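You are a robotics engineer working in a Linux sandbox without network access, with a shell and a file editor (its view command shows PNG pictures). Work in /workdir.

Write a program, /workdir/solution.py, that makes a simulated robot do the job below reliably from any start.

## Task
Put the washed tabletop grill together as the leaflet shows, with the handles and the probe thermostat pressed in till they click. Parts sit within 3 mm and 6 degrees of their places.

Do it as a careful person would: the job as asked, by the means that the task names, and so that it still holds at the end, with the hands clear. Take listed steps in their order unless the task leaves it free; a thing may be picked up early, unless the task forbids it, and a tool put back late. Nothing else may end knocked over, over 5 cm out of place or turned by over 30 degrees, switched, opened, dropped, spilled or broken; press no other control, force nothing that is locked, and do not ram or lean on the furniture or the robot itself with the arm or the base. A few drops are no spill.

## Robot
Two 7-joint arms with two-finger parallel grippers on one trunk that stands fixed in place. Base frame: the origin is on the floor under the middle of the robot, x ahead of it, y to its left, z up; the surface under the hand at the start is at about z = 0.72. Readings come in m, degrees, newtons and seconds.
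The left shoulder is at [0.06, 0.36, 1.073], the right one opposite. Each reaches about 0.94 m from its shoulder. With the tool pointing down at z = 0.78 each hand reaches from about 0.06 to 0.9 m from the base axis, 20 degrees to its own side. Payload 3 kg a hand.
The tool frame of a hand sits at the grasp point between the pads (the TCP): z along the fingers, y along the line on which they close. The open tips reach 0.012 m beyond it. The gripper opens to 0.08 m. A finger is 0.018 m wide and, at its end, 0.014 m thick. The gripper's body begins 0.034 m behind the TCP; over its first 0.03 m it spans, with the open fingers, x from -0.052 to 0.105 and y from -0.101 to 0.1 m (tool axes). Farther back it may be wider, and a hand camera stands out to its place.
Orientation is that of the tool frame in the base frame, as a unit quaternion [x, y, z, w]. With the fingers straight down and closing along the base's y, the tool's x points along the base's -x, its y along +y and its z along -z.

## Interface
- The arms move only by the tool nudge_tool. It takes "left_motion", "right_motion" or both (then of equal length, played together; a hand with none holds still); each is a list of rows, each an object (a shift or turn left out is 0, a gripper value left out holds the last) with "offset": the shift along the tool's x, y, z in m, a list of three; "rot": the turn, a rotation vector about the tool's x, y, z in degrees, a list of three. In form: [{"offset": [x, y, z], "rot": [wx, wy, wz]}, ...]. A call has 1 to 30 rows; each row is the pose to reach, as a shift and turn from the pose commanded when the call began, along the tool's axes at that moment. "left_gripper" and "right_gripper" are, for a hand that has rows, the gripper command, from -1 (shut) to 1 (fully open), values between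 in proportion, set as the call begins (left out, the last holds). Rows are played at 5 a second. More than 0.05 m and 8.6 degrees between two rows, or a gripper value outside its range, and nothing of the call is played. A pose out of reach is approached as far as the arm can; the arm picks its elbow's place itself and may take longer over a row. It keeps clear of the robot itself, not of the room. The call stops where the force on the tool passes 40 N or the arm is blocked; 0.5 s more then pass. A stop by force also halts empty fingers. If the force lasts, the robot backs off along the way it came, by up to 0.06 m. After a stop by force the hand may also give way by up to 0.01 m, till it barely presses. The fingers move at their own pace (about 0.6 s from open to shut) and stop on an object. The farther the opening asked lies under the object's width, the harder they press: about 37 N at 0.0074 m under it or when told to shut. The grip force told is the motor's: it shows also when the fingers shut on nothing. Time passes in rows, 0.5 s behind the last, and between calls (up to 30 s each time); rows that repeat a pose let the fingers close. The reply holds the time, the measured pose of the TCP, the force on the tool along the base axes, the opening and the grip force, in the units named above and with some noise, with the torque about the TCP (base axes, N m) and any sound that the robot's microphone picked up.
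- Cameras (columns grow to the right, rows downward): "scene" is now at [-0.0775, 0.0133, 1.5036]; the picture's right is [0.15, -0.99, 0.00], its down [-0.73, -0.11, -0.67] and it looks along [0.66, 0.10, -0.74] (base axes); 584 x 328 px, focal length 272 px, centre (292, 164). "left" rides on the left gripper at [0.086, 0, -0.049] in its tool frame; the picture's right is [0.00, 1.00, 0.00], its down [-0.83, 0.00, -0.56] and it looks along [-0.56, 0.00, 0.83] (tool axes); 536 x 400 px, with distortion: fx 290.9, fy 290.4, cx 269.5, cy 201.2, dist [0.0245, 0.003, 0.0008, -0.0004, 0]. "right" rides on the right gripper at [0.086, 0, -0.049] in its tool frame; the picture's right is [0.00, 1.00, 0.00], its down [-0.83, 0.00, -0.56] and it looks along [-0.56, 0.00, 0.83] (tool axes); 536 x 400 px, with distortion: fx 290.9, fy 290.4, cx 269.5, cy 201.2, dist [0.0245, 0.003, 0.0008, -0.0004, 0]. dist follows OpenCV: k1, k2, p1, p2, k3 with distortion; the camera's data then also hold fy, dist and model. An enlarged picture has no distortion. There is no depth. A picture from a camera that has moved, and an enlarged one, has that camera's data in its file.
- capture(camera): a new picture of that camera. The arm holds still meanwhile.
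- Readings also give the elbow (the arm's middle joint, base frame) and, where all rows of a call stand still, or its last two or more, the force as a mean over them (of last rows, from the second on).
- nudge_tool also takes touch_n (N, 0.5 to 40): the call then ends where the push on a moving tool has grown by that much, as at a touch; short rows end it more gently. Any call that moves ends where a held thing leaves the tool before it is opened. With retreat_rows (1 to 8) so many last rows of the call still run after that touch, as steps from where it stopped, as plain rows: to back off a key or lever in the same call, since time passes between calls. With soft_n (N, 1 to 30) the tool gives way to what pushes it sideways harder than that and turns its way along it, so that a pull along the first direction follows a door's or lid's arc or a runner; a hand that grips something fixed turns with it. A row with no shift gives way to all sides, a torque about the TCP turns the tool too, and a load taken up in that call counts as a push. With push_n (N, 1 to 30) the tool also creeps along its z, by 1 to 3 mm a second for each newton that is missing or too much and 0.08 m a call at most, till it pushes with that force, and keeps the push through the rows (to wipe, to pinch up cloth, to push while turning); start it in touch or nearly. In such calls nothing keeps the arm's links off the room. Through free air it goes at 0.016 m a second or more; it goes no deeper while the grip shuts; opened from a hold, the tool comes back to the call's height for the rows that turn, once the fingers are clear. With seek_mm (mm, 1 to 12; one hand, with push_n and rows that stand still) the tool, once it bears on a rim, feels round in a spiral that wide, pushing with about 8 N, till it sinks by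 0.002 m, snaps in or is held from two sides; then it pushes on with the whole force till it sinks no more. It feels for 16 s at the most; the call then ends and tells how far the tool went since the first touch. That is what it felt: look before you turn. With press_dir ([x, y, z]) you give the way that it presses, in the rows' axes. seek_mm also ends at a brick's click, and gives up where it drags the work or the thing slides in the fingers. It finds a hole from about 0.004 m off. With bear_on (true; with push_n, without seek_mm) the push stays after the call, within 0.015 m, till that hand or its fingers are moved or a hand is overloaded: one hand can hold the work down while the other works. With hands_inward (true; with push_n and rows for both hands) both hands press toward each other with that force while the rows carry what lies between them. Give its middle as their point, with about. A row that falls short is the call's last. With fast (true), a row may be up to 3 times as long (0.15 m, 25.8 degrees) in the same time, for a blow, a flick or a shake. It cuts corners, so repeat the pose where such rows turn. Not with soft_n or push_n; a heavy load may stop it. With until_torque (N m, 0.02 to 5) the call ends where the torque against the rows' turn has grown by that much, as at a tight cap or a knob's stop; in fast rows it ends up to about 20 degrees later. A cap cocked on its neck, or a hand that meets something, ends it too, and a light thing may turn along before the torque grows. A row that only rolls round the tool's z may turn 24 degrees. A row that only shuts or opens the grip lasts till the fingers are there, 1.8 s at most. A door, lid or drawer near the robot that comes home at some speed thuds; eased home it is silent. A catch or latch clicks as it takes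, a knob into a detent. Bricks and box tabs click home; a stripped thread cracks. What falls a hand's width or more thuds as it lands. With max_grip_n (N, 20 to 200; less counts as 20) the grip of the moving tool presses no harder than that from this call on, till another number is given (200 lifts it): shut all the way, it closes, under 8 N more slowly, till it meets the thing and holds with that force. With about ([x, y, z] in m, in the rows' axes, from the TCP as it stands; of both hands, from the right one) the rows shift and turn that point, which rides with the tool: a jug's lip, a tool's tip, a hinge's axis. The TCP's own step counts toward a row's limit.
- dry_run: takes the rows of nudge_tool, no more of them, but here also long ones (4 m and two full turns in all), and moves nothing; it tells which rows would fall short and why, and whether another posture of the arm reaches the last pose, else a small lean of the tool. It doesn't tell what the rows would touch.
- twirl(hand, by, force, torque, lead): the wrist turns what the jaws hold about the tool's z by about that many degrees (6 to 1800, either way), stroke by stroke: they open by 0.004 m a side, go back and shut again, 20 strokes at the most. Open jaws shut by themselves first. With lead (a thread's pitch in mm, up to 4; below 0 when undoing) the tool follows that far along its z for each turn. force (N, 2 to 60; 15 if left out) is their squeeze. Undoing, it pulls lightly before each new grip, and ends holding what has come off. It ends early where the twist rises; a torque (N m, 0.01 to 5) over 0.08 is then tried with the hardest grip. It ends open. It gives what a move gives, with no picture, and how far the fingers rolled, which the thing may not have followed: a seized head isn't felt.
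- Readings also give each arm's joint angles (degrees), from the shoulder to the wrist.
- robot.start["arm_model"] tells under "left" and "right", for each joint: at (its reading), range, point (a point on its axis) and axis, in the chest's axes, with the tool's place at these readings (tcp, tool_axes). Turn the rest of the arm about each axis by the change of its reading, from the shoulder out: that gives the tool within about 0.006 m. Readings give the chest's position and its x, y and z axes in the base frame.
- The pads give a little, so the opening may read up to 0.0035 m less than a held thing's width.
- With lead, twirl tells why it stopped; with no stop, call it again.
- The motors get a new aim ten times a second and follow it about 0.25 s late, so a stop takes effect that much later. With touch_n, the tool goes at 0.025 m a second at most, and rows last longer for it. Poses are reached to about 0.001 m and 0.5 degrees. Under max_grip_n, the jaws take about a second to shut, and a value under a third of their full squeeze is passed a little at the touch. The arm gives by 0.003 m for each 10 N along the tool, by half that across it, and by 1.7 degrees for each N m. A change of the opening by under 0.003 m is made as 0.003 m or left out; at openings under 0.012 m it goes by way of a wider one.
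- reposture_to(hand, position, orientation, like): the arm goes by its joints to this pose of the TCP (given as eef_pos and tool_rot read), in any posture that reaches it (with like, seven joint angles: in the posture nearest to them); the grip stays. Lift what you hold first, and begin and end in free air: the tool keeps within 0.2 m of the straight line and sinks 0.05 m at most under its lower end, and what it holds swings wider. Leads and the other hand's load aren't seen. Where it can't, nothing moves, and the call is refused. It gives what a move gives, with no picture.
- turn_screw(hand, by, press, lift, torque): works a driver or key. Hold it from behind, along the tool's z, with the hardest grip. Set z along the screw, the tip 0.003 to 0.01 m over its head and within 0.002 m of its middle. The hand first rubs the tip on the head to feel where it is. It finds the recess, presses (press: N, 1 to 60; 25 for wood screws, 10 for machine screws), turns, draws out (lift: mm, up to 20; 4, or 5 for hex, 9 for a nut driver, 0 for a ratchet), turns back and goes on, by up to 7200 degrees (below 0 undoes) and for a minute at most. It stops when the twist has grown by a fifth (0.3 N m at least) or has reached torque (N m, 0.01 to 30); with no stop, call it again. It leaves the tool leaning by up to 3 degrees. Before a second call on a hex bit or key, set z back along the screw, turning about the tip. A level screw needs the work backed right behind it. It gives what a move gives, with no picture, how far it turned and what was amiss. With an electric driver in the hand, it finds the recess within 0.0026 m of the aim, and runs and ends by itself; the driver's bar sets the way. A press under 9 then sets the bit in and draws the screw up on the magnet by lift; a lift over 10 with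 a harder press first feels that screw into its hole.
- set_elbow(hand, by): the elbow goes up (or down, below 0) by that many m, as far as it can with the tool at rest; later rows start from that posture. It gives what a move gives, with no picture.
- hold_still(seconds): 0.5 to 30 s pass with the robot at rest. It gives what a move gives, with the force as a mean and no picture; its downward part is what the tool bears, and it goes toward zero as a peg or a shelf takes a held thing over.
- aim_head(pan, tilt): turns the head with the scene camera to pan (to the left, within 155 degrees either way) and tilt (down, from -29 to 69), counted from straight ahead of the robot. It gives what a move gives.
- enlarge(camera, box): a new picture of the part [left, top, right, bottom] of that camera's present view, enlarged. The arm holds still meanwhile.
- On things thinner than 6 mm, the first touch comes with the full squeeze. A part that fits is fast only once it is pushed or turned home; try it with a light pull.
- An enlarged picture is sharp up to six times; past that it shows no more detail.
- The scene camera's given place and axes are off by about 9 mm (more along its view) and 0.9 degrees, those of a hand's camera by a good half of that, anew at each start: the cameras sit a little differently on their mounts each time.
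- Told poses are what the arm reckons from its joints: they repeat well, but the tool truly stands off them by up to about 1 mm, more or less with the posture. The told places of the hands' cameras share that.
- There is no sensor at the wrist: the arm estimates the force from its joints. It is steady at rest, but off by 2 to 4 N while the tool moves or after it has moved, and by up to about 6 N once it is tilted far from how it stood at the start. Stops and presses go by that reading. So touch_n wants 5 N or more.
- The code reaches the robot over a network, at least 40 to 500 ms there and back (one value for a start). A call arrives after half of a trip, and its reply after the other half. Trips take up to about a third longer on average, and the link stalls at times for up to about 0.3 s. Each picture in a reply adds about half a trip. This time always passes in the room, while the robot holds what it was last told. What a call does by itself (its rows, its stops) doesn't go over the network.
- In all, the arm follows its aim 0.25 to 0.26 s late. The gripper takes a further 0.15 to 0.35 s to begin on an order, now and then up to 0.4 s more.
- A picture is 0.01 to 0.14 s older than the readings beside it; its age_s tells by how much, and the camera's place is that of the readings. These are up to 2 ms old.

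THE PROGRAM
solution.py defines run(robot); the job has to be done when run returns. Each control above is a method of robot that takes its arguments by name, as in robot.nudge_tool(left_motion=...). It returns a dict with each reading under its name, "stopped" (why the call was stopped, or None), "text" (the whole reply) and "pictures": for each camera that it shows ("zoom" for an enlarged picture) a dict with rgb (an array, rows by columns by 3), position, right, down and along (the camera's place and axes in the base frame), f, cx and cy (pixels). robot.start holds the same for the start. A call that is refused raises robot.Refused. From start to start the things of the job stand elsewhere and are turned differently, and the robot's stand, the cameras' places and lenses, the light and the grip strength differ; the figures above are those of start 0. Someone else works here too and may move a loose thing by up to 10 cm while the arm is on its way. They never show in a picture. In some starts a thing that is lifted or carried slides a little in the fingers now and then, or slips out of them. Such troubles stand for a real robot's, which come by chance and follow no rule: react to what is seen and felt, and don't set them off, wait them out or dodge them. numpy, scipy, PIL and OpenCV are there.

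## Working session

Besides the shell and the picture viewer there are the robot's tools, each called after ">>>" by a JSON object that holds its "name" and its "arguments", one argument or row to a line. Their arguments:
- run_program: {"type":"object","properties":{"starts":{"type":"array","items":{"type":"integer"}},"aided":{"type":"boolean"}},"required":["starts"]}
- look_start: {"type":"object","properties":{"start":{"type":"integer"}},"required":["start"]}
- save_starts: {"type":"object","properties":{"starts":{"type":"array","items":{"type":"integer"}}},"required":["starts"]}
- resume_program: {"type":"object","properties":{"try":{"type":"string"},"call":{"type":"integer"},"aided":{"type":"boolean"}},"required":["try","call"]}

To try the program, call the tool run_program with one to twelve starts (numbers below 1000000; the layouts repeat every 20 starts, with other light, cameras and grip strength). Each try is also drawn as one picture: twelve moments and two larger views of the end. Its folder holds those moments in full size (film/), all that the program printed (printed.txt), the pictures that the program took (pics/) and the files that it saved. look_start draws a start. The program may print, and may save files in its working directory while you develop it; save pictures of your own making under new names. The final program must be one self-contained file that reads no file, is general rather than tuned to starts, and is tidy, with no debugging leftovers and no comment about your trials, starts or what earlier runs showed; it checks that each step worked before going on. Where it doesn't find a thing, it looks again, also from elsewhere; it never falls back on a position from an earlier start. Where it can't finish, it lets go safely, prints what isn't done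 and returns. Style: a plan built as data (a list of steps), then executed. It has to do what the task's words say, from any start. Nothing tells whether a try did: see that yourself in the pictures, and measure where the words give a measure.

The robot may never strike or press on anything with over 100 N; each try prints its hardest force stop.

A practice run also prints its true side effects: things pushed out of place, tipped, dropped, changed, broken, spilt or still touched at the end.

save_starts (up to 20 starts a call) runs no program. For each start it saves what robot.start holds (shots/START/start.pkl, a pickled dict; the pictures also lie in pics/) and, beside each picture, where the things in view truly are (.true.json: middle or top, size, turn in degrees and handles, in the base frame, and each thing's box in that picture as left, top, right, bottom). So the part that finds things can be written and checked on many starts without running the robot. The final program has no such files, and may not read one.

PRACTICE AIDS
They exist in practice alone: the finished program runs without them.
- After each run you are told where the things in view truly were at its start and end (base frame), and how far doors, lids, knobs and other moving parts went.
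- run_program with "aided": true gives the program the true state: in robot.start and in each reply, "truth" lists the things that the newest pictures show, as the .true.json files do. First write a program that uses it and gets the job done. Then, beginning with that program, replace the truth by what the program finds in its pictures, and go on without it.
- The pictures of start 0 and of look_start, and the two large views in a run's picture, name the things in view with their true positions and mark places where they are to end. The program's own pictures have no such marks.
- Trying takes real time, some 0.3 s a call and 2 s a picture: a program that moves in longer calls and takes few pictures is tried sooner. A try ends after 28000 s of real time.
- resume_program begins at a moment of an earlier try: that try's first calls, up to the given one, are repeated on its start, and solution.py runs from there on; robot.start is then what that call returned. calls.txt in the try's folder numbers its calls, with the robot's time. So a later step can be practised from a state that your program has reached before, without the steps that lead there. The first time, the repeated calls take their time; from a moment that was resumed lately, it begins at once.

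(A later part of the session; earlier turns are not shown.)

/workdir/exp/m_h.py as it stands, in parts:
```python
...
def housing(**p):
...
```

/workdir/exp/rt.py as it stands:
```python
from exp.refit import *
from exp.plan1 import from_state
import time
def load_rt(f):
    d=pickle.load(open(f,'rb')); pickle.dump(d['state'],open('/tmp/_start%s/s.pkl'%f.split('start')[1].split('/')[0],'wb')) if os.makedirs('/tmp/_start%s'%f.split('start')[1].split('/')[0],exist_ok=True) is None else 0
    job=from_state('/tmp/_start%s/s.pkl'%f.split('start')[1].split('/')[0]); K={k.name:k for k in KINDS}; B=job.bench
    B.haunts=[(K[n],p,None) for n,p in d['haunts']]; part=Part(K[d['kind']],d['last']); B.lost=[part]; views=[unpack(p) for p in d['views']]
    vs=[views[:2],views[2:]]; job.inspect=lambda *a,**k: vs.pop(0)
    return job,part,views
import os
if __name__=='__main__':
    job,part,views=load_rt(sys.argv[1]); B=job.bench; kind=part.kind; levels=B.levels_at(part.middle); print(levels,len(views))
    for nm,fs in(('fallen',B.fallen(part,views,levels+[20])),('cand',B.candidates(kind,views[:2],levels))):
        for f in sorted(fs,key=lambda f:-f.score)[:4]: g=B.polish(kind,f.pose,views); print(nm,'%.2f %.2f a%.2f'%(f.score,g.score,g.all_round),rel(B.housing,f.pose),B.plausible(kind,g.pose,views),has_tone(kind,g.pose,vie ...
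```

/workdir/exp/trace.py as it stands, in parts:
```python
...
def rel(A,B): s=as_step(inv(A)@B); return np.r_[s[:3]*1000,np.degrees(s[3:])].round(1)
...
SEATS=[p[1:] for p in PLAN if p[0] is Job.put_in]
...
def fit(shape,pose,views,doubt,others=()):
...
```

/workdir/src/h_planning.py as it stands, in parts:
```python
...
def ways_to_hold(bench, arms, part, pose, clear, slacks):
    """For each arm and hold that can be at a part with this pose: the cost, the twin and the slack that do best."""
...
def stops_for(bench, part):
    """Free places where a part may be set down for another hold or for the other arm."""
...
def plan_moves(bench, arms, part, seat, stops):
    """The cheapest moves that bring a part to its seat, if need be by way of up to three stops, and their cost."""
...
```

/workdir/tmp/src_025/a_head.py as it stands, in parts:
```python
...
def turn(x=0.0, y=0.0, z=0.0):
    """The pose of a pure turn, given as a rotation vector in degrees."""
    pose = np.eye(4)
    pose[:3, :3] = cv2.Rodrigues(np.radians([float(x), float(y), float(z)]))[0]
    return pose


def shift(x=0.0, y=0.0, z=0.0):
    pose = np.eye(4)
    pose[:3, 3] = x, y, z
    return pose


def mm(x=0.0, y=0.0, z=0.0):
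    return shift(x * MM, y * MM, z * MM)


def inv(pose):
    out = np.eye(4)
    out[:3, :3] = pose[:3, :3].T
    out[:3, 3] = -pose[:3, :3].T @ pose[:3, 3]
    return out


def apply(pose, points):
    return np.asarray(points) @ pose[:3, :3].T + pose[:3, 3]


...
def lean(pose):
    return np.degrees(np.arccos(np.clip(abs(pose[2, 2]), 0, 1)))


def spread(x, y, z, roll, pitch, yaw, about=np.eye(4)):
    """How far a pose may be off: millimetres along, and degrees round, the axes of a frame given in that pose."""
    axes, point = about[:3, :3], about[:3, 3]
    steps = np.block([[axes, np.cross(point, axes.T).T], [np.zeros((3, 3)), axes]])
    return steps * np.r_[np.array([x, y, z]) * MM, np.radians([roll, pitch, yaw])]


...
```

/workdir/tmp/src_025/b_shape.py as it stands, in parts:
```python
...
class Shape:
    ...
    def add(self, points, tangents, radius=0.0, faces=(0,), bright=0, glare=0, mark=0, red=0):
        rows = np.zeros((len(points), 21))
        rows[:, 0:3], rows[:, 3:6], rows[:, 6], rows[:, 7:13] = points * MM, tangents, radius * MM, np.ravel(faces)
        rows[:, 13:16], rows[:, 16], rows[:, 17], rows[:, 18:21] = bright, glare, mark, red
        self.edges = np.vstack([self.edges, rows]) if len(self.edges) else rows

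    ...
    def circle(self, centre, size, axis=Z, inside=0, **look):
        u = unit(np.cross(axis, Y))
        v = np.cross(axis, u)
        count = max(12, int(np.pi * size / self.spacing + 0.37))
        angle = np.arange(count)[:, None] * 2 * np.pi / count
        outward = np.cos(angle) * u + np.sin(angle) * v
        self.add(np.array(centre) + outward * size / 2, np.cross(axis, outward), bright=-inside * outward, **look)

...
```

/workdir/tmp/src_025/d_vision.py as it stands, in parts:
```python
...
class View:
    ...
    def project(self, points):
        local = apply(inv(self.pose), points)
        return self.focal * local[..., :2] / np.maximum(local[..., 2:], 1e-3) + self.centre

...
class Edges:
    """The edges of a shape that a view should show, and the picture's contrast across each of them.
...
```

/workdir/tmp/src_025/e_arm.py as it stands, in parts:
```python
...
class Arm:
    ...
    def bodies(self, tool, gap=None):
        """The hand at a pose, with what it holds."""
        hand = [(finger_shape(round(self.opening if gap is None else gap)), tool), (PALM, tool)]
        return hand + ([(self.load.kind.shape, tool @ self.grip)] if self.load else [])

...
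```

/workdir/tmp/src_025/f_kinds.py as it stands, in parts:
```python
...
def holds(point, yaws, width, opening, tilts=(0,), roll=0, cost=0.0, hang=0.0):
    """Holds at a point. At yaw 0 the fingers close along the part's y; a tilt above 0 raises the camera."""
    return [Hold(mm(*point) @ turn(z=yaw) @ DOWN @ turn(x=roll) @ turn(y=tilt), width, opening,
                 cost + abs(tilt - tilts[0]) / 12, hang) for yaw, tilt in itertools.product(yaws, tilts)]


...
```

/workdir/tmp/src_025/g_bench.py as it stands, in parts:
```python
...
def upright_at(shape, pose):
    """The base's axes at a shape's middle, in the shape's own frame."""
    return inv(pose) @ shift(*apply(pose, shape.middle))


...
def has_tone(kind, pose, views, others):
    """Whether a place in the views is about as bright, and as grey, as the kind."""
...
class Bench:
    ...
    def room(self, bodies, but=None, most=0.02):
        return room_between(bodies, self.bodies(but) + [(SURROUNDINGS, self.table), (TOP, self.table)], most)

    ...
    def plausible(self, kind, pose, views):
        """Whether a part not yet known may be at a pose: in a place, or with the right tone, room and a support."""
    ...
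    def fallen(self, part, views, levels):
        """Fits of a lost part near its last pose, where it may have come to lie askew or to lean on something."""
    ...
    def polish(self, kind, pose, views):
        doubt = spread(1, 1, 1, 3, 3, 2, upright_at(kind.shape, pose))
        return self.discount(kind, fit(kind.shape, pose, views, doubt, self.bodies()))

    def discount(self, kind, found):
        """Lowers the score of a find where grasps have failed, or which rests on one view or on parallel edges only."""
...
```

View /workdir/runs/026_start135/rt01.jpg

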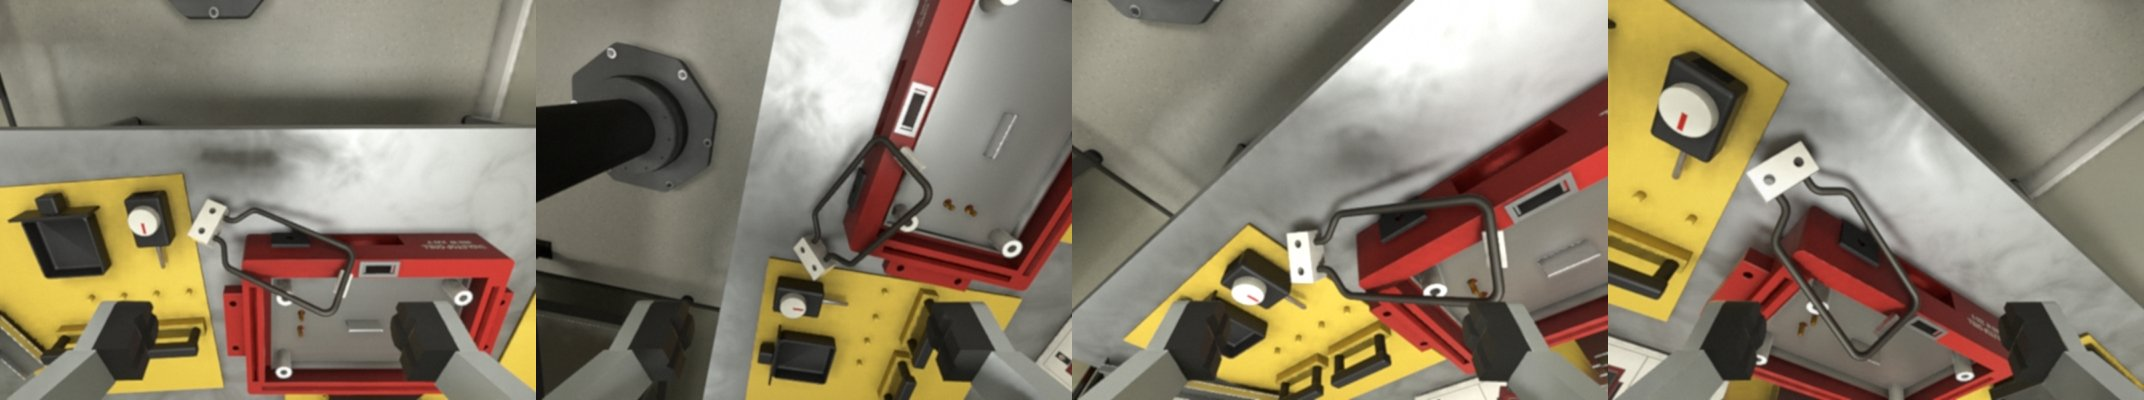

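```bash
cd /workdir && cat src/d_vision.py | sed -n 1,290p
```

```text
# --------------------------------------------------------------------------------------------------------- vision

class View:
    """A picture without distortion. Its camera's told pose is mended by the shared array mount."""

    def __init__(self, picture, mount=None, blockers=()):
        self.rgb = np.ascontiguousarray(picture["rgb"])
        self.smooth = cv2.GaussianBlur(self.rgb.astype(np.float32), (0, 0), 0.7)
        self.focal = picture["f"]
        self.centre = np.array([picture["cx"], picture["cy"]]) - 0.5
        self.size = np.array(self.rgb.shape[1::-1])
        u, _, v = np.linalg.svd(np.c_[picture["right"], picture["down"], picture["along"]])
        self.told = shift(*picture["position"])
        self.told[:3, :3] = u @ v
        self.mount = np.eye(4) if mount is None else mount
        self.blockers = list(blockers)
        self.usual = float(np.median(self.smooth[::3, ::3].max(2)))
        grain = cv2.Sobel(self.smooth, cv2.CV_32F, 1, 0, scale=1 / 8)
        self.grain = max(float(np.percentile(np.linalg.norm(grain[::3, ::3], axis=2), 30)), 0.3)

    @property
    def pose(self):
        return self.told @ self.mount

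    def project(self, points):
        local = apply(inv(self.pose), points)
        return self.focal * local[..., :2] / np.maximum(local[..., 2:], 1e-3) + self.centre

    def shows(self, points, border=4, others=()):
        """Which points lie in the picture and are hidden by nothing that is known."""
        pixels = self.project(points)
        seen = np.all((pixels > border) & (pixels < self.size - 1 - border), -1)
        for shape, pose in self.blockers + list(others):
            back = inv(pose)
            seen[seen] = ~shape.hides(apply(back, self.pose[:3, 3]), apply(back, points[seen]), 0.4 * MM)
        return seen

    def sample(self, pixels, image=None):
        pixels = pixels.astype(np.float32)
        image = self.smooth if image is None else image
        return cv2.remap(image, pixels[..., 0], pixels[..., 1], cv2.INTER_LINEAR, borderMode=cv2.BORDER_REPLICATE)

    def colours(self, points):
        return self.sample(self.project(np.reshape(points, (1, -1, 3))))[0]

    def ground(self, pixels, height):
        """Where the rays through the pixels meet a level plane."""
        pixels = np.atleast_2d(pixels)
        rays = np.c_[(pixels - self.centre) / self.focal, np.ones(len(pixels))] @ self.pose[:3, :3].T
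        return self.pose[:3, 3] + rays * ((height - self.pose[2, 3]) / np.minimum(rays[:, 2:], -0.05))


class Edges:
    """The edges of a shape that a view should show, and the picture's contrast across each of them.

    Offsets are counted in pixels, or in steps of FINEST where the pixels are finer than the shapes are exact.
    Where other things stand in front, an edge's red side tells it from their outlines.
    """
    STEP, FINEST = 0.5, 0.4 * MM

    def __init__(self, view, shape, pose, reach, others=()):
        to_camera = inv(view.pose) @ pose
        eye = inv(to_camera)[:3, 3]
        points, tangents, bright, marks, red = shape.outline(eye, pose[2, :3])
        seen = np.linalg.norm(np.cross(unit(points - eye), tangents), axis=1) > 0.25
        seen[seen] = view.shows(apply(pose, points[seen]), others=others)
        seen[seen] = ~shape.hides(eye, points[seen], -0.12 * MM)
        self.index, self.count = np.flatnonzero(seen), int(seen.sum())
        points, tangents, bright, self.marks, red = (each[seen] for each in (points, tangents, bright, marks, red))
        self.pixels = view.project(apply(pose, points))
        along = unit(view.project(apply(pose, points + tangents * 1e-4)) - self.pixels)
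        self.normals = along[:, ::-1] * (-1, 1)
        local = apply(to_camera, points)
        coarse = np.maximum(self.FINEST * view.focal / local[:, 2:], 1)
        pull = np.c_[self.normals, -np.sum(self.normals * local[:, :2], 1) / local[:, 2]]
        pull *= view.focal / local[:, 2:] / coarse
        self.by_camera = -np.c_[pull, np.cross(local, pull)]
        pull = pull @ to_camera[:3, :3]
        self.by_pose = np.c_[pull, np.cross(points, pull)]
        self.polarity = np.sign(np.round(np.sum(pull * bright, 1), 6))
        self.floor = 1.2 * view.grain + 0.8
        self.offsets = np.arange(-int(reach / self.STEP) - 1, int(reach / self.STEP) + 2) * self.STEP
        self.contrast = np.zeros((self.count, len(self.offsets)))
        if self.count:
            across = np.r_[self.offsets - self.STEP, self.offsets[-2:] + self.STEP]
            line = self.pixels[:, None] + across[:, None] * (coarse * self.normals)[:, None]
            colour = sum(view.sample(line + k * (coarse * along)[:, None]) for k in (-1.5, 0, 1.5)) / 3
            change = (colour[:, 2:] - colour[:, :-2]) / (2 * self.STEP)
            self.contrast = np.linalg.norm(change, axis=2)
            self.contrast[change.sum(2) * self.polarity[:, None] < 0] = 0
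            if red.any() and others:
                side = np.sign(np.round(np.sum(pull * red, 1, keepdims=True), 6))
                beside = view.sample(line[:, 1:-1] + (2 * side * coarse * self.normals)[:, None])
                self.contrast[(beside[..., 0] < 1.1 * beside[..., 1] + 6) & (side != 0)] = 0

    def response(self):
        return self.contrast ** 2 / (self.contrast ** 2 + (2.5 * self.floor) ** 2)

    def nearest(self, width):
        """For each edge point the offset of the best edge near it, in pixels, and how clear that edge is."""
        c = self.contrast
        peaks = (c[:, 1:-1] >= c[:, :-2]) & (c[:, 1:-1] > c[:, 2:]) & (c[:, 1:-1] > self.floor)
        merit = peaks * np.sqrt(c[:, 1:-1]) * np.exp(-0.5 * (self.offsets[1:-1] / width) ** 2)
        rows, best = np.arange(self.count), merit.argmax(1) + 1
        left, top, right = (c[rows, best + k] for k in (-1, 0, 1))
        part = np.clip(0.5 * (left - right) / np.minimum(left - 2 * top + right, -1e-6), -0.5, 0.5)
        return self.offsets[best] + part * self.STEP, peaks.any(1) * self.response()[rows, best]

    def weigh(self, width):
        """Offsets, and weights for them that fade where an edge lies farther off than width."""
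        offsets, clear = self.nearest(width)
        return offsets, clear / (1 + (2 * offsets / width) ** 2) ** 2


@dataclass
class Fit:
    pose: np.ndarray
    score: float = 0.0
    count: int = 0          # how many edge points it rests on
    views: int = 0          # how many views show enough of them
    all_round: float = 0.0  # the score of the edges that run in the direction in which it is least
    marked: float = 0.0     # how many points of the marked edges are met


def coarse_fit(shape, pose, views, doubt, others):
    """The pose within the doubt at which the edges meet the most contrast."""
    rng = np.random.default_rng(0)
    probes = [Edges(view, shape, pose, 0, others) for view in views]
    reaches = [min(2.5 * np.percentile(np.linalg.norm(e.by_pose @ doubt, axis=1), 90) + 3, 70) if e.count else 0
               for e in probes]
    if max(reaches) < 5:
        return pose
    found = [Edges(view, shape, pose, max(reaches), others) for view in views]
    response = np.vstack([e.response() for e in found])
    slopes = np.vstack([e.by_pose for e in found]) @ doubt / Edges.STEP
    keep = np.linspace(0, len(response) - 1, min(len(response), 400)).astype(int)
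    response, slopes = response[keep], slopes[keep]
    response -= gaussian_filter1d(response, 12, axis=1, mode="nearest") * 0.7
    middle, rows = response.shape[1] // 2, np.arange(len(response))
    steps = np.vstack([np.zeros(6), rng.normal(size=(3000, 6)) * 1.1])
    for blur, scatter in zip(np.geomspace(max(max(reaches) / 8, 1.2), 1.2, 5), np.geomspace(0.4, 0.04, 5)):
        blurred = gaussian_filter1d(response, blur, axis=1, mode="nearest")
        at = np.clip(np.rint(steps @ slopes.T).astype(int) + middle, 0, 2 * middle)
        merit = blurred[rows, at].mean(1) * (1 - 0.004 * np.sum(steps ** 2, 1))
        best = steps[np.argsort(-merit)[:25]]
        steps = np.vstack([best, np.repeat(best, 40, 0) + rng.normal(size=(1000, 6)) * scatter])
    return pose @ as_pose(doubt @ best[0])


def fit(shape, pose, views, doubt, others=()):
    """Fits a shape's edges to the views, beginning at a pose that may be off by the doubt."""
    start, trust = pose, np.linalg.inv(doubt @ doubt.T)
    pose = coarse_fit(shape, pose, views, doubt, others)
    for width in (3.0, 2.0, 1.5, 1.2, 1.0, 1.0):
        matrix, vector = trust.copy(), -trust @ as_step(inv(start) @ pose)
        hits, marks, least = [], [], []
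        for view in views:
            edges = Edges(view, shape, pose, 2 * width + 0.5, others)
            offsets, weights = edges.weigh(width)
            weights *= min(1, 100 / max(edges.count, 1))
            matrix += edges.by_pose.T @ (edges.by_pose * weights[:, None])
            vector += edges.by_pose.T @ (weights * offsets)
            hits.append(edges.nearest(width)[1] * np.exp(-(offsets / 1.3) ** 4))
            marks.append(edges.marks > 0)
            met, all_ = (edges.normals.T @ (edges.normals * np.c_[share]) for share in (hits[-1], [1]))
            least.append(eigh(met, all_ + 3 * np.eye(2), eigvals_only=True)[0])
        pose = pose @ as_pose(np.linalg.solve(matrix, vector))
    showing, hits, marks = sum(len(each) > 25 for each in hits), np.concatenate(hits), np.concatenate(marks)
    weights = 1 + marks * 0.3 * len(hits) / max(marks.sum(), 8)
    return Fit(pose, hits @ weights / max(weights.sum(), 30), len(hits), showing, np.mean(least), hits @ marks)


def slide(shape, found, views, others):
    """The fit itself, or for a long thing a clearly better one farther along it, in which its marked ends show."""
    fits = [fit(shape, found.pose @ mm(y=y), views, spread(0.5, 4, 0.5, 0.3, 0.3, 0.3), others) for y in shape.slides]
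    best = max((other for other in fits if other.marked > 15), key=lambda other: other.score, default=found)
    return best if best.score > max(found.score + 0.1, 0.6) else found


def best_fit(shape, pose, views, doubt, wider, others, last=None):
    """A fit within the doubt, or, where this is clearly better, within so many times that round the last pose."""
    near = fit(shape, pose, views, doubt, others)
    if near.score > 0.85:
        return near
    far = fit(shape, pose if last is None else last, views, doubt * wider, others)
    return slide(shape, far if far.score > near.score + 0.07 else near, views, others)


def edge_maps(view, centre, half, step):
    """For the picture laid flat on a level grid: how well edges answer in 24 directions, by their sign or not."""
    axis = (np.arange(4 * half + 2) - 2 * half - 0.5) * step / 2
    pixels = view.project(np.stack([*np.meshgrid(axis, axis), np.zeros((len(axis),) * 2)], -1) + centre)
    inside = np.all((pixels > 2) & (pixels < view.size - 3), -1)
    pitch = step / 2 * view.focal / np.linalg.norm(view.pose[:3, 3] - centre)
    flat = view.sample(pixels, cv2.GaussianBlur(view.smooth, (0, 0), max(0.4 * pitch, 0.3)))
    dx, dy = (cv2.Sobel(flat, cv2.CV_32F, k, 1 - k, scale=1 / 8 / pitch) for k in (1, 0))
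    dx, dy, power, *double = (cv2.resize(inside * image.sum(2), None, fx=0.5, fy=0.5, interpolation=cv2.INTER_AREA)
                              for image in (dx, dy, dx * dx + dy * dy, dx * dx - dy * dy, 2 * dx * dy))
    double = double / (power + (1.5 + 1.5 * view.grain) ** 2)

    @functools.cache
    def answer(signed, sector):
        angle = sector * np.pi / 12
        edge = np.maximum(double[0] * np.cos(2 * angle) + double[1] * np.sin(2 * angle), 0).astype(np.float32)
        if signed:
            edge *= dx * np.cos(angle) + dy * np.sin(angle) > 0
        return cv2.GaussianBlur(edge, (0, 0), 0.8) - 0.7 * cv2.blur(edge, (13, 13))
    return answer


def search(view, shape, rest, centre, radius, grid, sweep=360.0, keep=5):
    """Candidates for a shape's pose, found by sliding the edges that show from above over the picture laid flat.

    rest is the shape's pose on its support. It is turned about the upright through the sweep, in degrees, and moved
    within the radius round the centre; grid is the step in millimetres.
    """
    points, tangents, bright, *_ = shape.outline(apply(inv(rest), Z), rest[2, :3])
    eyes = [apply(inv(rest), (x, y, 1)) for x, y in itertools.product((0.2, -0.2), repeat=2)]
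    used = sum(shape.hides(eye, points, -0.12 * MM) for eye in eyes) <= 1
    points, tangents, bright = apply(rest, points), tangents @ rest[:3, :3].T, bright @ rest[:3, :3].T
    used = np.flatnonzero(used & (abs(tangents[:, 2]) < 0.7))
    used = used[np.linspace(0, len(used) - 1, min(len(used), 130)).astype(int)]
    points, tangents, bright = points[used], tangents[used], bright[used]
    signed = np.linalg.norm(bright[:, :2], axis=1) > 0.3
    facing = np.where(signed, np.arctan2(bright[:, 1], bright[:, 0]), np.arctan2(tangents[:, 0], -tangents[:, 1]))
    sides = np.where(abs(tangents[:, 0]) > abs(tangents[:, 1]), points[:, 1] > 0, 2 + (points[:, 0] > 0))

    step, extent = grid * MM, np.linalg.norm(points[:, :2], axis=1).max()
    inner, margin = int(radius / step), int(extent / step) + 2
    levels = np.rint((points[:, 2].max() - points[:, 2]) / (3.5 * step)).astype(int)
    maps = {level: edge_maps(view, centre + Z * points[levels == level, 2].mean(), inner + margin, step)
            for level in set(levels)}

    size, turns = 2 * inner + 1, int(np.radians(sweep) * extent / (1.6 * step)) + 1
    best, best_yaw = np.full((size, size), -1, np.float32), np.zeros((size, size))
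    for yaw in ((np.arange(turns) + 0.5) / turns - 0.5) * sweep:
        offsets = np.rint(apply(turn(z=yaw), points)[:, :2] / step).astype(int) + margin
        sectors = np.rint((facing + np.radians(yaw)) * 12 / np.pi).astype(int) % np.where(signed, 24, 12)
        sums = np.zeros((4, size, size), np.float32)
        for (i, j), side, level, sign, sector in zip(offsets, sides, levels, signed, sectors):
            sums[side] += maps[level](sign, sector)[j:j + size, i:i + size]
        total = np.sqrt(np.maximum(sums, 0)).sum(0)
        best_yaw[total > best] = yaw
        np.maximum(best, total, out=best)
    rows, columns = np.nonzero((best == cv2.dilate(best, np.ones((7, 7)))) & (best > 0))
    order = np.argsort(-best[rows, columns])[:keep]
    return [shift(*centre) @ shift((i - inner) * step, (j - inner) * step) @ turn(z=best_yaw[j, i]) @ rest
            for j, i in zip(rows[order], columns[order])]


def calibrate(pad_view, shape, pose, doubt, views, sightings):
    """Finds how a camera truly sits on its hand, from views of one standing shape and a view of the pads.

    sightings are the shape's poses as each view alone gives them. The views' shared mount is changed in place.
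    Returns the shape's pose, a factor for the focal length, and how far the views stray from their told poses.
    """
    mount, start, factor, pads_show = pad_view.mount, pose, 1.0, False
    told = [view.told for view in (pad_view, *views)]
    for view, sighting in zip(views, sightings):
        view.told = pose @ inv(sighting) @ view.told
    views = [pad_view, *views]
    allowed = np.diag(block_diag(doubt, spread(6, 6, 9, 1, 1, 1), 0.005, spread(0.1, 0.1, 0.1, 0.15, 0.15, 0.15),
                                 *[spread(0.6, 0.6, 0.6, 0.08, 0.08, 0.08)] * len(sightings)))
    for stage, width in enumerate((3.0, 3.0, 2.0, 2.0, 2.0, 1.5, 1.2, 1.0, 1.0)):
        if stage == 3:
            pads = fit(PADS, pad_view.tool, [pad_view], spread(1.5, 1.5, 2, 0.1, 0.1, 0.2))
            pads_show = pads.score > 0.65 and apart(pads.pose, pad_view.tool)[0] < 6 * MM
            pad_view.told = pad_view.tool @ inv(pads.pose) @ pad_view.told
        state = np.concatenate([as_step(inv(start) @ pose), as_step(mount), [factor - 1]]
                               + [as_step(inv(first) @ view.told) for first, view in zip(told, views)])
        matrix, vector = np.diag(allowed ** -2), -state / allowed ** 2
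        for i, view in list(enumerate(views))[not pads_show:]:
            edges = Edges(view, shape, pose, 2 * width + 0.5) if i else Edges(view, PADS, view.tool, 2 * width + 0.5)
            offsets, weights = edges.weigh(width)
            slopes = np.zeros((edges.count, len(allowed)))
            slopes[:, 0:6] = edges.by_pose * (i > 0)
            slopes[:, 6:12] = slopes[:, 13 + 6 * i:19 + 6 * i] = edges.by_camera
            slopes[:, 12] = np.sum((edges.pixels - view.centre) * edges.normals, 1)
            matrix += 4 * slopes.T @ (slopes * weights[:, None])
            vector += 4 * slopes.T @ (weights * offsets)
        step = np.linalg.solve(matrix, vector)
        pose, mount[:], factor = pose @ as_pose(step[0:6]), mount @ as_pose(step[6:12]), factor * (1 + step[12])
        for i, view in enumerate(views):
            view.told = view.told @ as_pose(step[13 + 6 * i:19 + 6 * i])
            view.focal *= 1 + step[12]
    return pose, factor, max(apart(first, view.told)[0] for first, view in zip(told, views))
```

```bash
cd /workdir && time ./py exp/rt.py runs/026_start135/rt01.pkl; ls runs/020_*/drop*.pkl | wc -l; ls exp | tr '\n' ' '
```

```text
[4, 40, 60] 4
fallen 0.15 0.14 a0.23 [ 14.4 -95.2  77.2 -10.7   5.8  76.6] False True
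fallen 0.12 0.11 a0.21 [-113.4 -146.3   35.4   16.   -10.9  -82.7] False True
fallen 0.12 0.13 a0.22 [-117.7   -3.4   52.9  -14.9   -2.1 -177.4] False True
fallen 0.12 0.10 a0.21 [-102.2  -45.3   69.7    0.7  -16.1  166.1] True True
cand 0.25 0.13 a0.23 [ 42.2 -93.7  55.7  -0.3  -2.4  89.5] False True
cand 0.24 0.16 a0.21 [ 47.4 -93.2  54.6   1.1  -2.   89.5] False True
cand 0.17 0.09 a0.17 [-99.4 -94.   56.3   0.8   2.5 -89.3] False False
cand 0.15 0.11 a0.21 [-76.3 -67.9  63.1  -1.9  -0.4 -92.2] False False
122
base0.py base1.py bf.py cal.py cal2.py cal3.py cal4.py drops.py e1.py e10.py e11.py e12.py e2.py e3.py e4.py e5.py e6.py e7.py e8.py e9.py fd.py fd2.py fd3.py find1.py find2.py gt.py hist.py ins.sh m_f.py m_h.py m_p.py mc.py mends.py mends2.py mends3.py ph.py pl.py plan1.py probe.py probe2.py rank.py red.py refit.py rt.py sheet.py sl.sh sl2.sh slide.py sumlog.py t.py t1.py t2.py t3.py t4.py tr.py trace.py truth.py tune.py util.py 
real	0m46.502s
user	0m54.593s
sys	0m1.958s
```

```bash
cd /workdir && cat > tmp/t1.py <<'E'
from exp.rt import *
job,part,views=load_rt('runs/026_start135/rt01.pkl'); B=job.bench; kind=part.kind
for p in (20,26,32):
    pose=B.housing@mm(-104,-111,52)@turn(z=-15)@turn(x=p)@shift(*-kind.shape.middle)
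    f=fit(kind.shape,pose,views,spread(5,5,5,4,4,3,upright_at(kind.shape,pose)),B.bodies()); f=B.polish(kind,f.pose,views)
    R=(inv(B.housing)@f.pose)
    print('%.2f'%f.score,rel(B.housing,f.pose),'lean',lean(f.pose),R[2,:3],B.plausible(kind,f.pose,views),apply(R,kind.shape.frame)[:,2].min())
import time
for falls in ([turn(x=24)],[turn(x=28)],[turn(x=32)],[turn(x=20)],[turn(x=24)@turn(y=12)],[turn(x=24)@turn(y=-12)]):
    kind.falls=falls; t=time.time()
    fs=B.fallen(part,views,[4,40,60,20]); print([round(f.score,2) for f in fs[:4]],'%.1f s'%(time.time()-t))
E
./py tmp/t1.py; cat exp/drops.py | head -50
```

```text
0.40 [-119.  -173.3   15.5   18.5  -18.4  -19.1] lean 25.97303163054707 [0.25 0.36 0.9 ] False 0.005699942704648976
0.36 [-117.1 -171.8   10.2   19.9  -15.   -18.1] lean 24.85335234343863 [0.2  0.37 0.91] False 0.0014565966570257004
0.37 [-121.1 -173.1   18.1   20.6  -14.   -17.6] lean 24.84534916646015 [0.18 0.38 0.91] True 0.009643258481827888
[np.float64(0.33), np.float64(0.28), np.float64(0.14), np.float64(0.07)] 10.6 s
[np.float64(0.14), np.float64(0.06), np.float64(0.07), np.float64(0.04)] 9.4 s
[np.float64(0.04), np.float64(0.08), np.float64(0.11), np.float64(0.03)] 10.5 s
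[np.float64(0.36), np.float64(0.12), np.float64(0.06), np.float64(0.09)] 9.2 s
[np.float64(0.05), np.float64(0.06), np.float64(0.04), np.float64(0.05)] 11.7 s
[np.float64(0.74), np.float64(0.14), np.float64(0.06), np.float64(0.08)] 8.9 s
from exp.refit import *
def drops(word=''):
    for f in sorted(glob.glob('runs/020_*/drop*.pkl'),key=lambda f:(int(f.split('start')[1].split('/')[0]),f)):
        d=pickle.load(open(f,'rb'))
        if word in d['kind']:
            d['tag']=f.split('start')[1].replace('/drop',':')[:-4]; d['views']=[unpack(v) for v in d['views']]; d['K']=next(k for k,_ in SEATS if k.name==d['kind'])
            others=[apply(p,shp(n).middle) for n,p,_,_ in d['state']['parts'] if n==d['kind']]
            mid=apply(d['last'],d['K'].shape.middle); ts=[t for t in d['truth'] if t['name']==d['kind']]
            ts=[t for t in ts if all(np.linalg.norm(t['centre']-o)>.009 for o in others)] or ts
            d['t']=min(ts,key=lambda t:np.linalg.norm((t['centre']-mid)[:2]),default=None); yield d
def crop(v,c,r=.07,size=200):
    p=v.project(np.array([c]))[0]; h=r*v.focal/np.linalg.norm(v.pose[:3,3]-c); M=np.array([[size/2/h,0,size/2-p[0]*size/2/h],[0,size/2/h,size/2-p[1]*size/2/h]])
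    return cv2.warpAffine(v.rgb,M,(size,size),flags=cv2.INTER_CUBIC),M
def sheet(ims,cols):
    ims=ims+[ims[0]*0]*(-len(ims)%cols); cv2.imwrite('tmp/a.png',np.vstack([np.hstack(ims[i:i+cols]) for i in range(0,len(ims),cols)])[...,::-1])
if __name__=='__main__':
    ims=[]
    for d in drops(sys.argv[1]):
        t=d['t']
        if t is None: print(d['tag'],'no truth'); continue
        if not eval(sys.argv[2]): continue
        for k in eval(sys.argv[3]):
            im,_=crop(d['views'][min(k,len(d['views'])-1)],np.array(t['centre']),float(sys.argv[4])); cv2.putText(im,'%s m%d t%s'%(d['tag'],d['mode'],t.get('tilt')),(2,12),0,.45,(255,255,0),1); ims.append(im)
    sheet(ims,int(sys.argv[5]))
```

```bash
cd /workdir && cat exp/fd3.py; nproc; free -g | head -2; sed -n 1,45p exp/e11.py
```

```text
from exp.fd import *
import dev
class Rb: pass
def job_for(d):
    n=int(d['tag'].split(':')[0]); rb=Rb(); rb.start=pickle.load(open(f'shots/{n%20}/start.pkl','rb')); job=Job(rb); B=job.bench=bench_for(d); K=d['K']
    vs=[d['views'][:2],d['views'][2:]]; job.inspect=lambda *a,**k: vs.pop(0)
    part=Part(K,d['origin']); B.parts.append(part); B.leave(part); part.pose=d['last']; B.lose(part)
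    return job,part
if __name__=='__main__':
    for d in drops(sys.argv[1]):
        if d['t'] and eval(sys.argv[2]):
            job,part=job_for(d); B=job.bench; t=time.time(); n=len(B.parts); job.retrace(part); t=time.time()-t; s='none'
            if len(B.parts)>n:
                p=B.parts[-1]; B.parts=[q for q in B.parts if q is p or q.kind not in (PLATE,REFLECTOR,ELEMENT,CHUTE,INSULATOR)]; s='e%.0f t%.0f'%(err(d,p.pose),tilt(p.pose)); seat=next(q for k,q in SEATS if k is d['K'])
                c,ms=plan_moves(B,job.arms,p,seat,[])
                if c>20: c,ms=plan_moves(B,job.arms,p,seat,stops_for(B,p))
                s+=' plan %.0f '%c+'+'.join('%s%d%s'%(m.arm.name[0],p.kind.holds.index(m.hold),'s%d'%m.slack if m.slack else '') for m in ms)
            print('%6s t%-3s %s  %.0fs'%(d['tag'],d['t']['tilt'],s,t),flush=True)
2
               total        used        free      shared  buff/cache   available
Mem:               3           0           2           0           0           3
# drop survey: let parts fall soon after the lift, and save pictures with the truth
def _run(robot):
    job=Job(robot); job.get_bearings(); job.survey([k for k,_ in SEATS]); B=job.bench; job.find=lambda k:None
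    rng=np.random.default_rng(int(B.housing[0,3]*1e6))
    for n,i in enumerate([0,2,3,8,9,14,15,6,10,11,12,4]):
        kind,seat=SEATS[i]
        if time.time()-G['t0']>1700: break
        if not B.loose(kind): continue
        log('DROP',n,kind.name,'real %.0f'%(time.time()-G['t0'])); arm=None
        try:
            part,move=job.choose(kind,seat); arm=move.arm; p0=part.pose; job.take(part,move)
            mode=rng.choice(3,p=(.35,.25,.4)); to=unit((apply(B.housing@seat.pose,(0,0,0))-part.middle)*(1,1,0))
            if mode: arm.move(mm(z=rng.uniform(10,25) if mode==1 else rng.uniform(45,65))@arm.pose)
            if mode==2: arm.move(shift(*to*rng.uniform(.0,.05))@arm.pose,speed=.8)
            last=arm.pose@arm.grip; arm.load=None
            arm.go(shift(*(to*.05 if mode==2 else Z*.008))@arm.pose,gap=arm.opening+5,speed=.25 if mode==2 else .06)
            B.parts.remove(part); arm.move(arm.pose@mm(z=-60),speed=.5)
            spot=apply(last,kind.shape.middle); spot[2]=B.table[2,3]+.02; views=[]; truths=[]
            for dist,first in((.3,0),(.22,3)):
                views+=job.inspect(spot,dist,first=first); 
                a=max(job.arms,key=lambda a:apart(a.pose,a.home)[0]); truths+=robot.capture(camera=a.name).get('truth',[])
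            pickle.dump(dict(kind=kind.name,mode=mode,origin=p0,last=last,views=[pack(v) for v in views],truth=truths,state=state(job)),open('drop%02d.pkl'%n,'wb'))
        except Trouble as e:
            log(' TROUBLE',repr(e))
            if isinstance(e,Lost): B.lose(e.part)
            if arm:
                try: job.recover(arm)
                except Trouble: pass
    job.withdraw()
```

```bash
cd /workdir && cat > tmp/t1.py <<'E'
from exp.rt import *
import time
for rt in (1,2):
  job,part,views=load_rt('runs/026_start135/rt0%d.pkl'%rt); B=job.bench; kind=part.kind
  for a,b in ((16,-14),(20,-20),(24,-24),(24,-12),(12,-12),(30,-15),(15,-30)):
    kind.falls=[turn(a,b)]; t=time.time()
    fs=B.fallen(part,views,[4,40,60,20]); f=max(fs,key=lambda f:f.score); g=f
    sc=[]
    for _ in range(3):
        g=B.discount(kind,fit(kind.shape,g.pose,views,spread(3,3,3,4,4,2,upright_at(kind.shape,g.pose)),B.bodies())); sc.append(round(float(g.score),2))
    print(rt,a,b,'%.2f'%f.score,sc,rel(B.housing,g.pose),(inv(B.housing)@g.pose)[2,:3],'%.1f s'%(time.time()-t))
E
./py tmp/t1.py
```

```text
1 16 -14 0.44 [0.49, 0.77, 0.77] [-115.  -174.9   17.4   14.5  -41.8  -21.7] [0.6  0.35 0.72] 7.4 s
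1 20 -20 0.77 [0.77, 0.77, 0.77] [-114.9 -174.9   17.4   14.5  -42.   -21.7] [0.6  0.35 0.72] 8.2 s
1 24 -24 0.77 [0.77, 0.76, 0.77] [-114.9 -174.9   17.4   14.5  -41.9  -21.7] [0.6  0.35 0.72] 9.7 s
1 24 -12 0.74 [0.77, 0.77, 0.77] [-114.9 -174.9   17.4   14.5  -42.   -21.7] [0.6  0.35 0.72] 8.2 s
1 12 -12 0.55 [0.77, 0.77, 0.77] [-114.9 -174.9   17.4   14.5  -41.9  -21.7] [0.6  0.35 0.72] 6.1 s
1 30 -15 0.76 [0.77, 0.77, 0.76] [-114.9 -174.9   17.4   14.5  -42.   -21.7] [0.6  0.35 0.72] 9.4 s
1 15 -30 0.77 [0.77, 0.77, 0.77] [-114.9 -174.9   17.3   14.5  -42.   -21.7] [0.6  0.35 0.72] 7.3 s
2 16 -14 0.48 [0.78, 0.8, 0.8] [-115.  -175.    17.6   14.4  -42.1  -21.8] [0.6  0.35 0.72] 7.2 s
2 20 -20 0.80 [0.8, 0.8, 0.8] [-115.  -175.    17.7   14.4  -42.1  -21.8] [0.6  0.35 0.72] 7.8 s
2 24 -24 0.80 [0.8, 0.8, 0.8] [-115.  -175.    17.7   14.3  -42.1  -21.8] [0.6  0.35 0.72] 9.1 s
2 24 -12 0.77 [0.8, 0.8, 0.8] [-115.  -175.    17.6   14.4  -42.   -21.8] [0.6  0.35 0.72] 7.3 s
2 12 -12 0.46 [0.67, 0.8, 0.8] [-115.  -175.    17.6   14.4  -42.   -21.8] [0.6  0.35 0.72] 5.9 s
2 30 -15 0.56 [0.8, 0.8, 0.8] [-115.  -175.1   17.7   14.3  -42.1  -21.8] [0.6  0.35 0.72] 8.3 s
2 15 -30 0.80 [0.8, 0.8, 0.8] [-115.  -175.    17.7   14.4  -42.1  -21.8] [0.6  0.35 0.72] 6.9 s
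```

```bash
cd /workdir && cat > tmp/t1.py <<'E'
from exp.rt import *
import time
job,part,views=load_rt('runs/026_start135/rt01.pkl'); B=job.bench; kind=part.kind
pose=B.housing@mm(-114.9,-174.9,17.4)@turn(14.5,-42,-21.7)
f=B.polish(kind,pose,views); print(f.score,B.plausible(kind,f.pose,views),has_tone(kind,f.pose,views,B.bodies()),B.room([(kind.shape,mm(z=3)@f.pose)]),apply(inv(B.table)@f.pose,kind.shape.frame)[:,2].min())
B.add(kind,f.pose); p=B.parts[-1]; seat=next(q for k,q in SEATS if k is kind)
w=ways_to_hold(B,job.arms,p,p.pose,(0,0,40),kind.slack)
for (a,h),v in w.items(): print(a.name,kind.holds.index(h),round(v[0],1),v[2])
c,ms=plan_moves(B,job.arms,p,seat,stops_for(B,p)); print(c,[(m.arm.name,kind.holds.index(m.hold),m.slack,rel(np.eye(4),m.place.pose)) for m in ms])
import cv2
ims=[]
for v in views:
    im=cv2.resize(v.rgb,None,fx=2,fy=2); e=Edges(v,kind.shape,f.pose,1,B.bodies(p))
    for q in e.pixels: cv2.circle(im,tuple(int(x) for x in q*2+1),1,(0,255,0),-1)
    c=(v.project(np.array([p.middle]))[0]*2).astype(int); im=cv2.copyMakeBorder(im,250,250,250,250,0); ims.append(im[c[1]:c[1]+500,c[0]:c[0]+500])
cv2.imwrite('tmp/a.png',np.hstack(ims)[...,::-1])
E
./py tmp/t1.py
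```

```text
0.7668001345904477 True True 0.0029565717603309873 -4.342694633853103e-05
right 1 5.7 -11
right 5 5.7 11
right 31 3.8 -11
right 35 3.8 11
right 39 3.4 0
right 41 0.0 0
right 42 3.4 0
right 43 0.0 0
left 39 2.0 6
left 40 1.5 6
left 41 6.4 11
left 42 2.7 -6
left 43 8.4 -6
16.502869635567606 [('right', 1, -11, array([-152.7, -182.3,    0. ,    0. ,   -0. ,    0. ])), ('left', 3, 0, array([  0. , -74. ,  39.7,   0. ,   0. ,   0. ]))]
```

View /workdir/tmp/a.png

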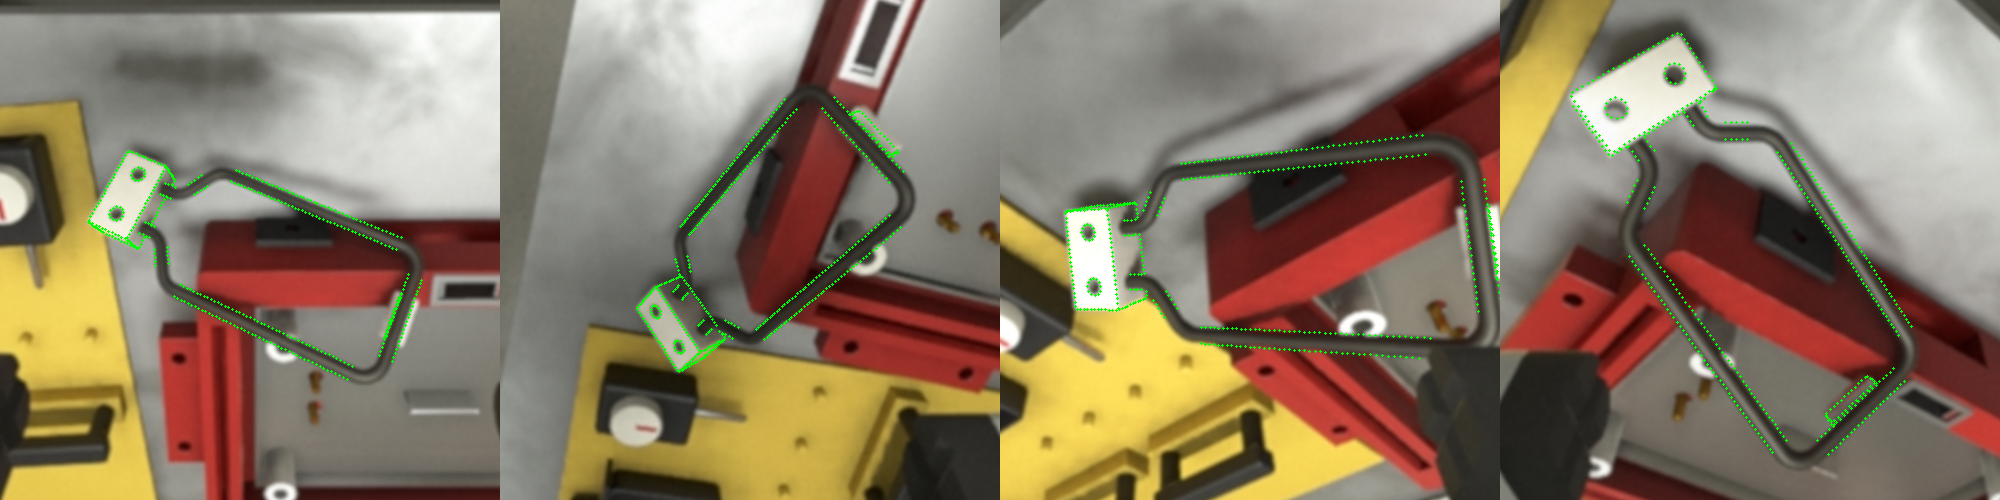

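```bash
cd /workdir && cat tmp/ed.py; grep -n "key=lambda found" src/*.py | cut -c1-170; grep -n "fallen\|polish\|retrace" exp/trace.py dev.py | head; (time for k in element thermostat cup; do echo == $k; ./py exp/fd3.py $k True; done) > tmp/fd3_old.txt 2>&1 &
sleep 1
```

```text
def sub(f,a,b,n=1):
    f='/workdir/src/'+f if '/' not in f else f
    s=open(f).read(); assert s.count(a)>=1,(f,a); assert n==0 or s.count(a)==1,('many',f,a); open(f,'w').write(s.replace(a,b))
src/g_bench.py:203:        return [self.polish(kind, found.pose, views) for found in sorted(fits, key=lambda found: -found.score)[:12]]
src/i_job.py:61:    return max(fits, key=lambda found: found.score, default=Fit(near))
src/i_job.py:155:        found = fit(HOUSING, max(sightings, key=lambda found: found.score).pose, [view], spread(6, 6, 6, 1, 1, 1))
src/i_job.py:172:        for found in sorted(fits, key=lambda found: -found.score):
src/i_job.py:217:        found = max(fits, key=lambda found: found.score, default=Fit(part.pose))
src/i_job.py:219:            found = max(found, bench.discount(kind, self.examine(kind, found.pose)), key=lambda found: found.score)
src/i_job.py:464:                found = max(found, self.examine(part.kind, first.pose, part), key=lambda found: found.score)
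exp/trace.py:47:    if w not in('candidates','<listcomp>','<genexpr>','sight_housing','sight_pads','fallen','polish','retrace'):
exp/trace.py:71:_retrace=Scout.retrace
exp/trace.py:72:def retrace(s,part):
exp/trace.py:76:    try: _retrace(s,part)
exp/trace.py:81:Scout.retrace=retrace
```

```bash
cd /workdir && pkill -f fd3.py; sleep 0.5; pkill -f fd3.py; sleep 0.5; pkill -f fd3.py; grep -n "src" dev.py py mk; sed -n 40,85p exp/trace.py
```

```text
dev.py:4:for _f in sorted(glob.glob('/workdir/src/[a-y]_*.py')): exec(compile(open(_f).read(),_f,'exec'))
mk:3:cd /workdir; cat src/[a-y]_*.py exp/trace.py "$@" > solution.py
def sname(shape): return 'housing' if shape is HOUSING else next((k.name for k in KINDS if k.shape is shape),'?')
_fit=fit
def fit(shape,pose,views,doubt,others=()):
    f=_fit(shape,pose,views,doubt,others); w=sys._getframe(1).f_code.co_name
    d=1
    if w=='slide' or sys._getframe(2).f_code.co_name=='slide': return f
    while w in('best_fit','refit'): d+=1; w=sys._getframe(d).f_code.co_name
    if w not in('candidates','<listcomp>','<genexpr>','sight_housing','sight_pads','fallen','polish','retrace'):
        G['k']=G.get('k',0)+1; tag='f%03d_%s_%s'%(G['k'],w,sname(shape).split()[-1])
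        each=[_fit(shape,f.pose,[v],spread(*[.001]*6),others) for v in views] if len(views)>1 else []
        log('  FIT',tag,'%.2f/%d'%(f.score,f.count),' '.join('%.2f/%d'%(e.score,e.count) for e in each),'moved',rel(pose,f.pose),'in housing',rel(G['job'].bench.housing,f.pose) if G['job'].bench else '')
        pickle.dump(dict(shape=sname(shape),pose=pose,found=f.pose,views=[pack(v) for v in views],doubt=doubt,others=[(sname(s),p) for s,p in others]),open(tag+'.pkl','wb'))
        if shape is not HOUSING or f.score<.6:
            ims=[overlay(v,[(shape,f.pose)],others) for v in views]; h=max(i.shape[0] for i in ims)
            Image.fromarray(np.hstack([np.pad(i,((0,h-i.shape[0]),(0,0),(0,0))) for i in ims])).save(tag+'.jpg',quality=85)
    return f
_slide=slide
def slide(shape,found,views,others):
    o=_slide(shape,found,views,others)
    if o is not found: log('  FIT SLID',rel(found.pose,o.pose),'%.2f/%.0f -> %.2f/%.0f'%(found.score,found.marked,o.score,o.marked))
    return o
_rec=Scout.recognise
def recognise(s,kind,views,*a,**k):
    t=time.time(); b=s.bench; n=len(b.parts)
    for v in views:
        if not hasattr(v,'saved'): G['v']=v.saved=G.get('v',0)+1; pickle.dump(pack(v),open('v%02d.pkl'%G['v'],'wb'))
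    if not b.missing(kind): return
    out=_rec(s,kind,views,*a,**k)
    log('  RECOGNISE',kind.name,'v',[v.saved for v in views],[rel(b.housing,p.pose) for p in b.parts[n:]],'missing',b.missing(kind),'scores',G.pop('cand',''),'%.0fs'%(time.time()-t))
    return out
Scout.recognise=recognise
_retrace=Scout.retrace
def retrace(s,part):
    t=time.time(); b=s.bench; n=len(b.parts); G['rt']=G.get('rt',0)+1; st=state(s); vs=[]; insp=s.inspect
    def inspect(*a,**k): o=insp(*a,**k); vs.extend(o); return o
    s.inspect=inspect
    try: _retrace(s,part)
    finally: del s.inspect
    pickle.dump(dict(state=st,kind=part.kind.name,last=part.pose,views=[pack(v) for v in vs],haunts=[(k.name,p) for k,p,_ in b.haunts]),open('rt%02d.pkl'%G['rt'],'wb'))
    if vs: Image.fromarray(np.hstack([cv2.resize(overlay(v,[p.body for p in b.parts[n:]],b.bodies()[:n+1]),(536,400)) for v in vs])).save('rt%02d.jpg'%G['rt'],quality=85)
    log('  RETRACE',G['rt'],part.kind.name,'last',rel(b.housing,part.pose),'->',[(rel(b.housing,p.pose),p.place is not None) for p in b.parts[n:]],'%.0fs'%(time.time()-t))
Scout.retrace=retrace
_cand=Bench.candidates
def candidates(s,*a):
    out=_cand(s,*a); best=[]
    for f in out:
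```

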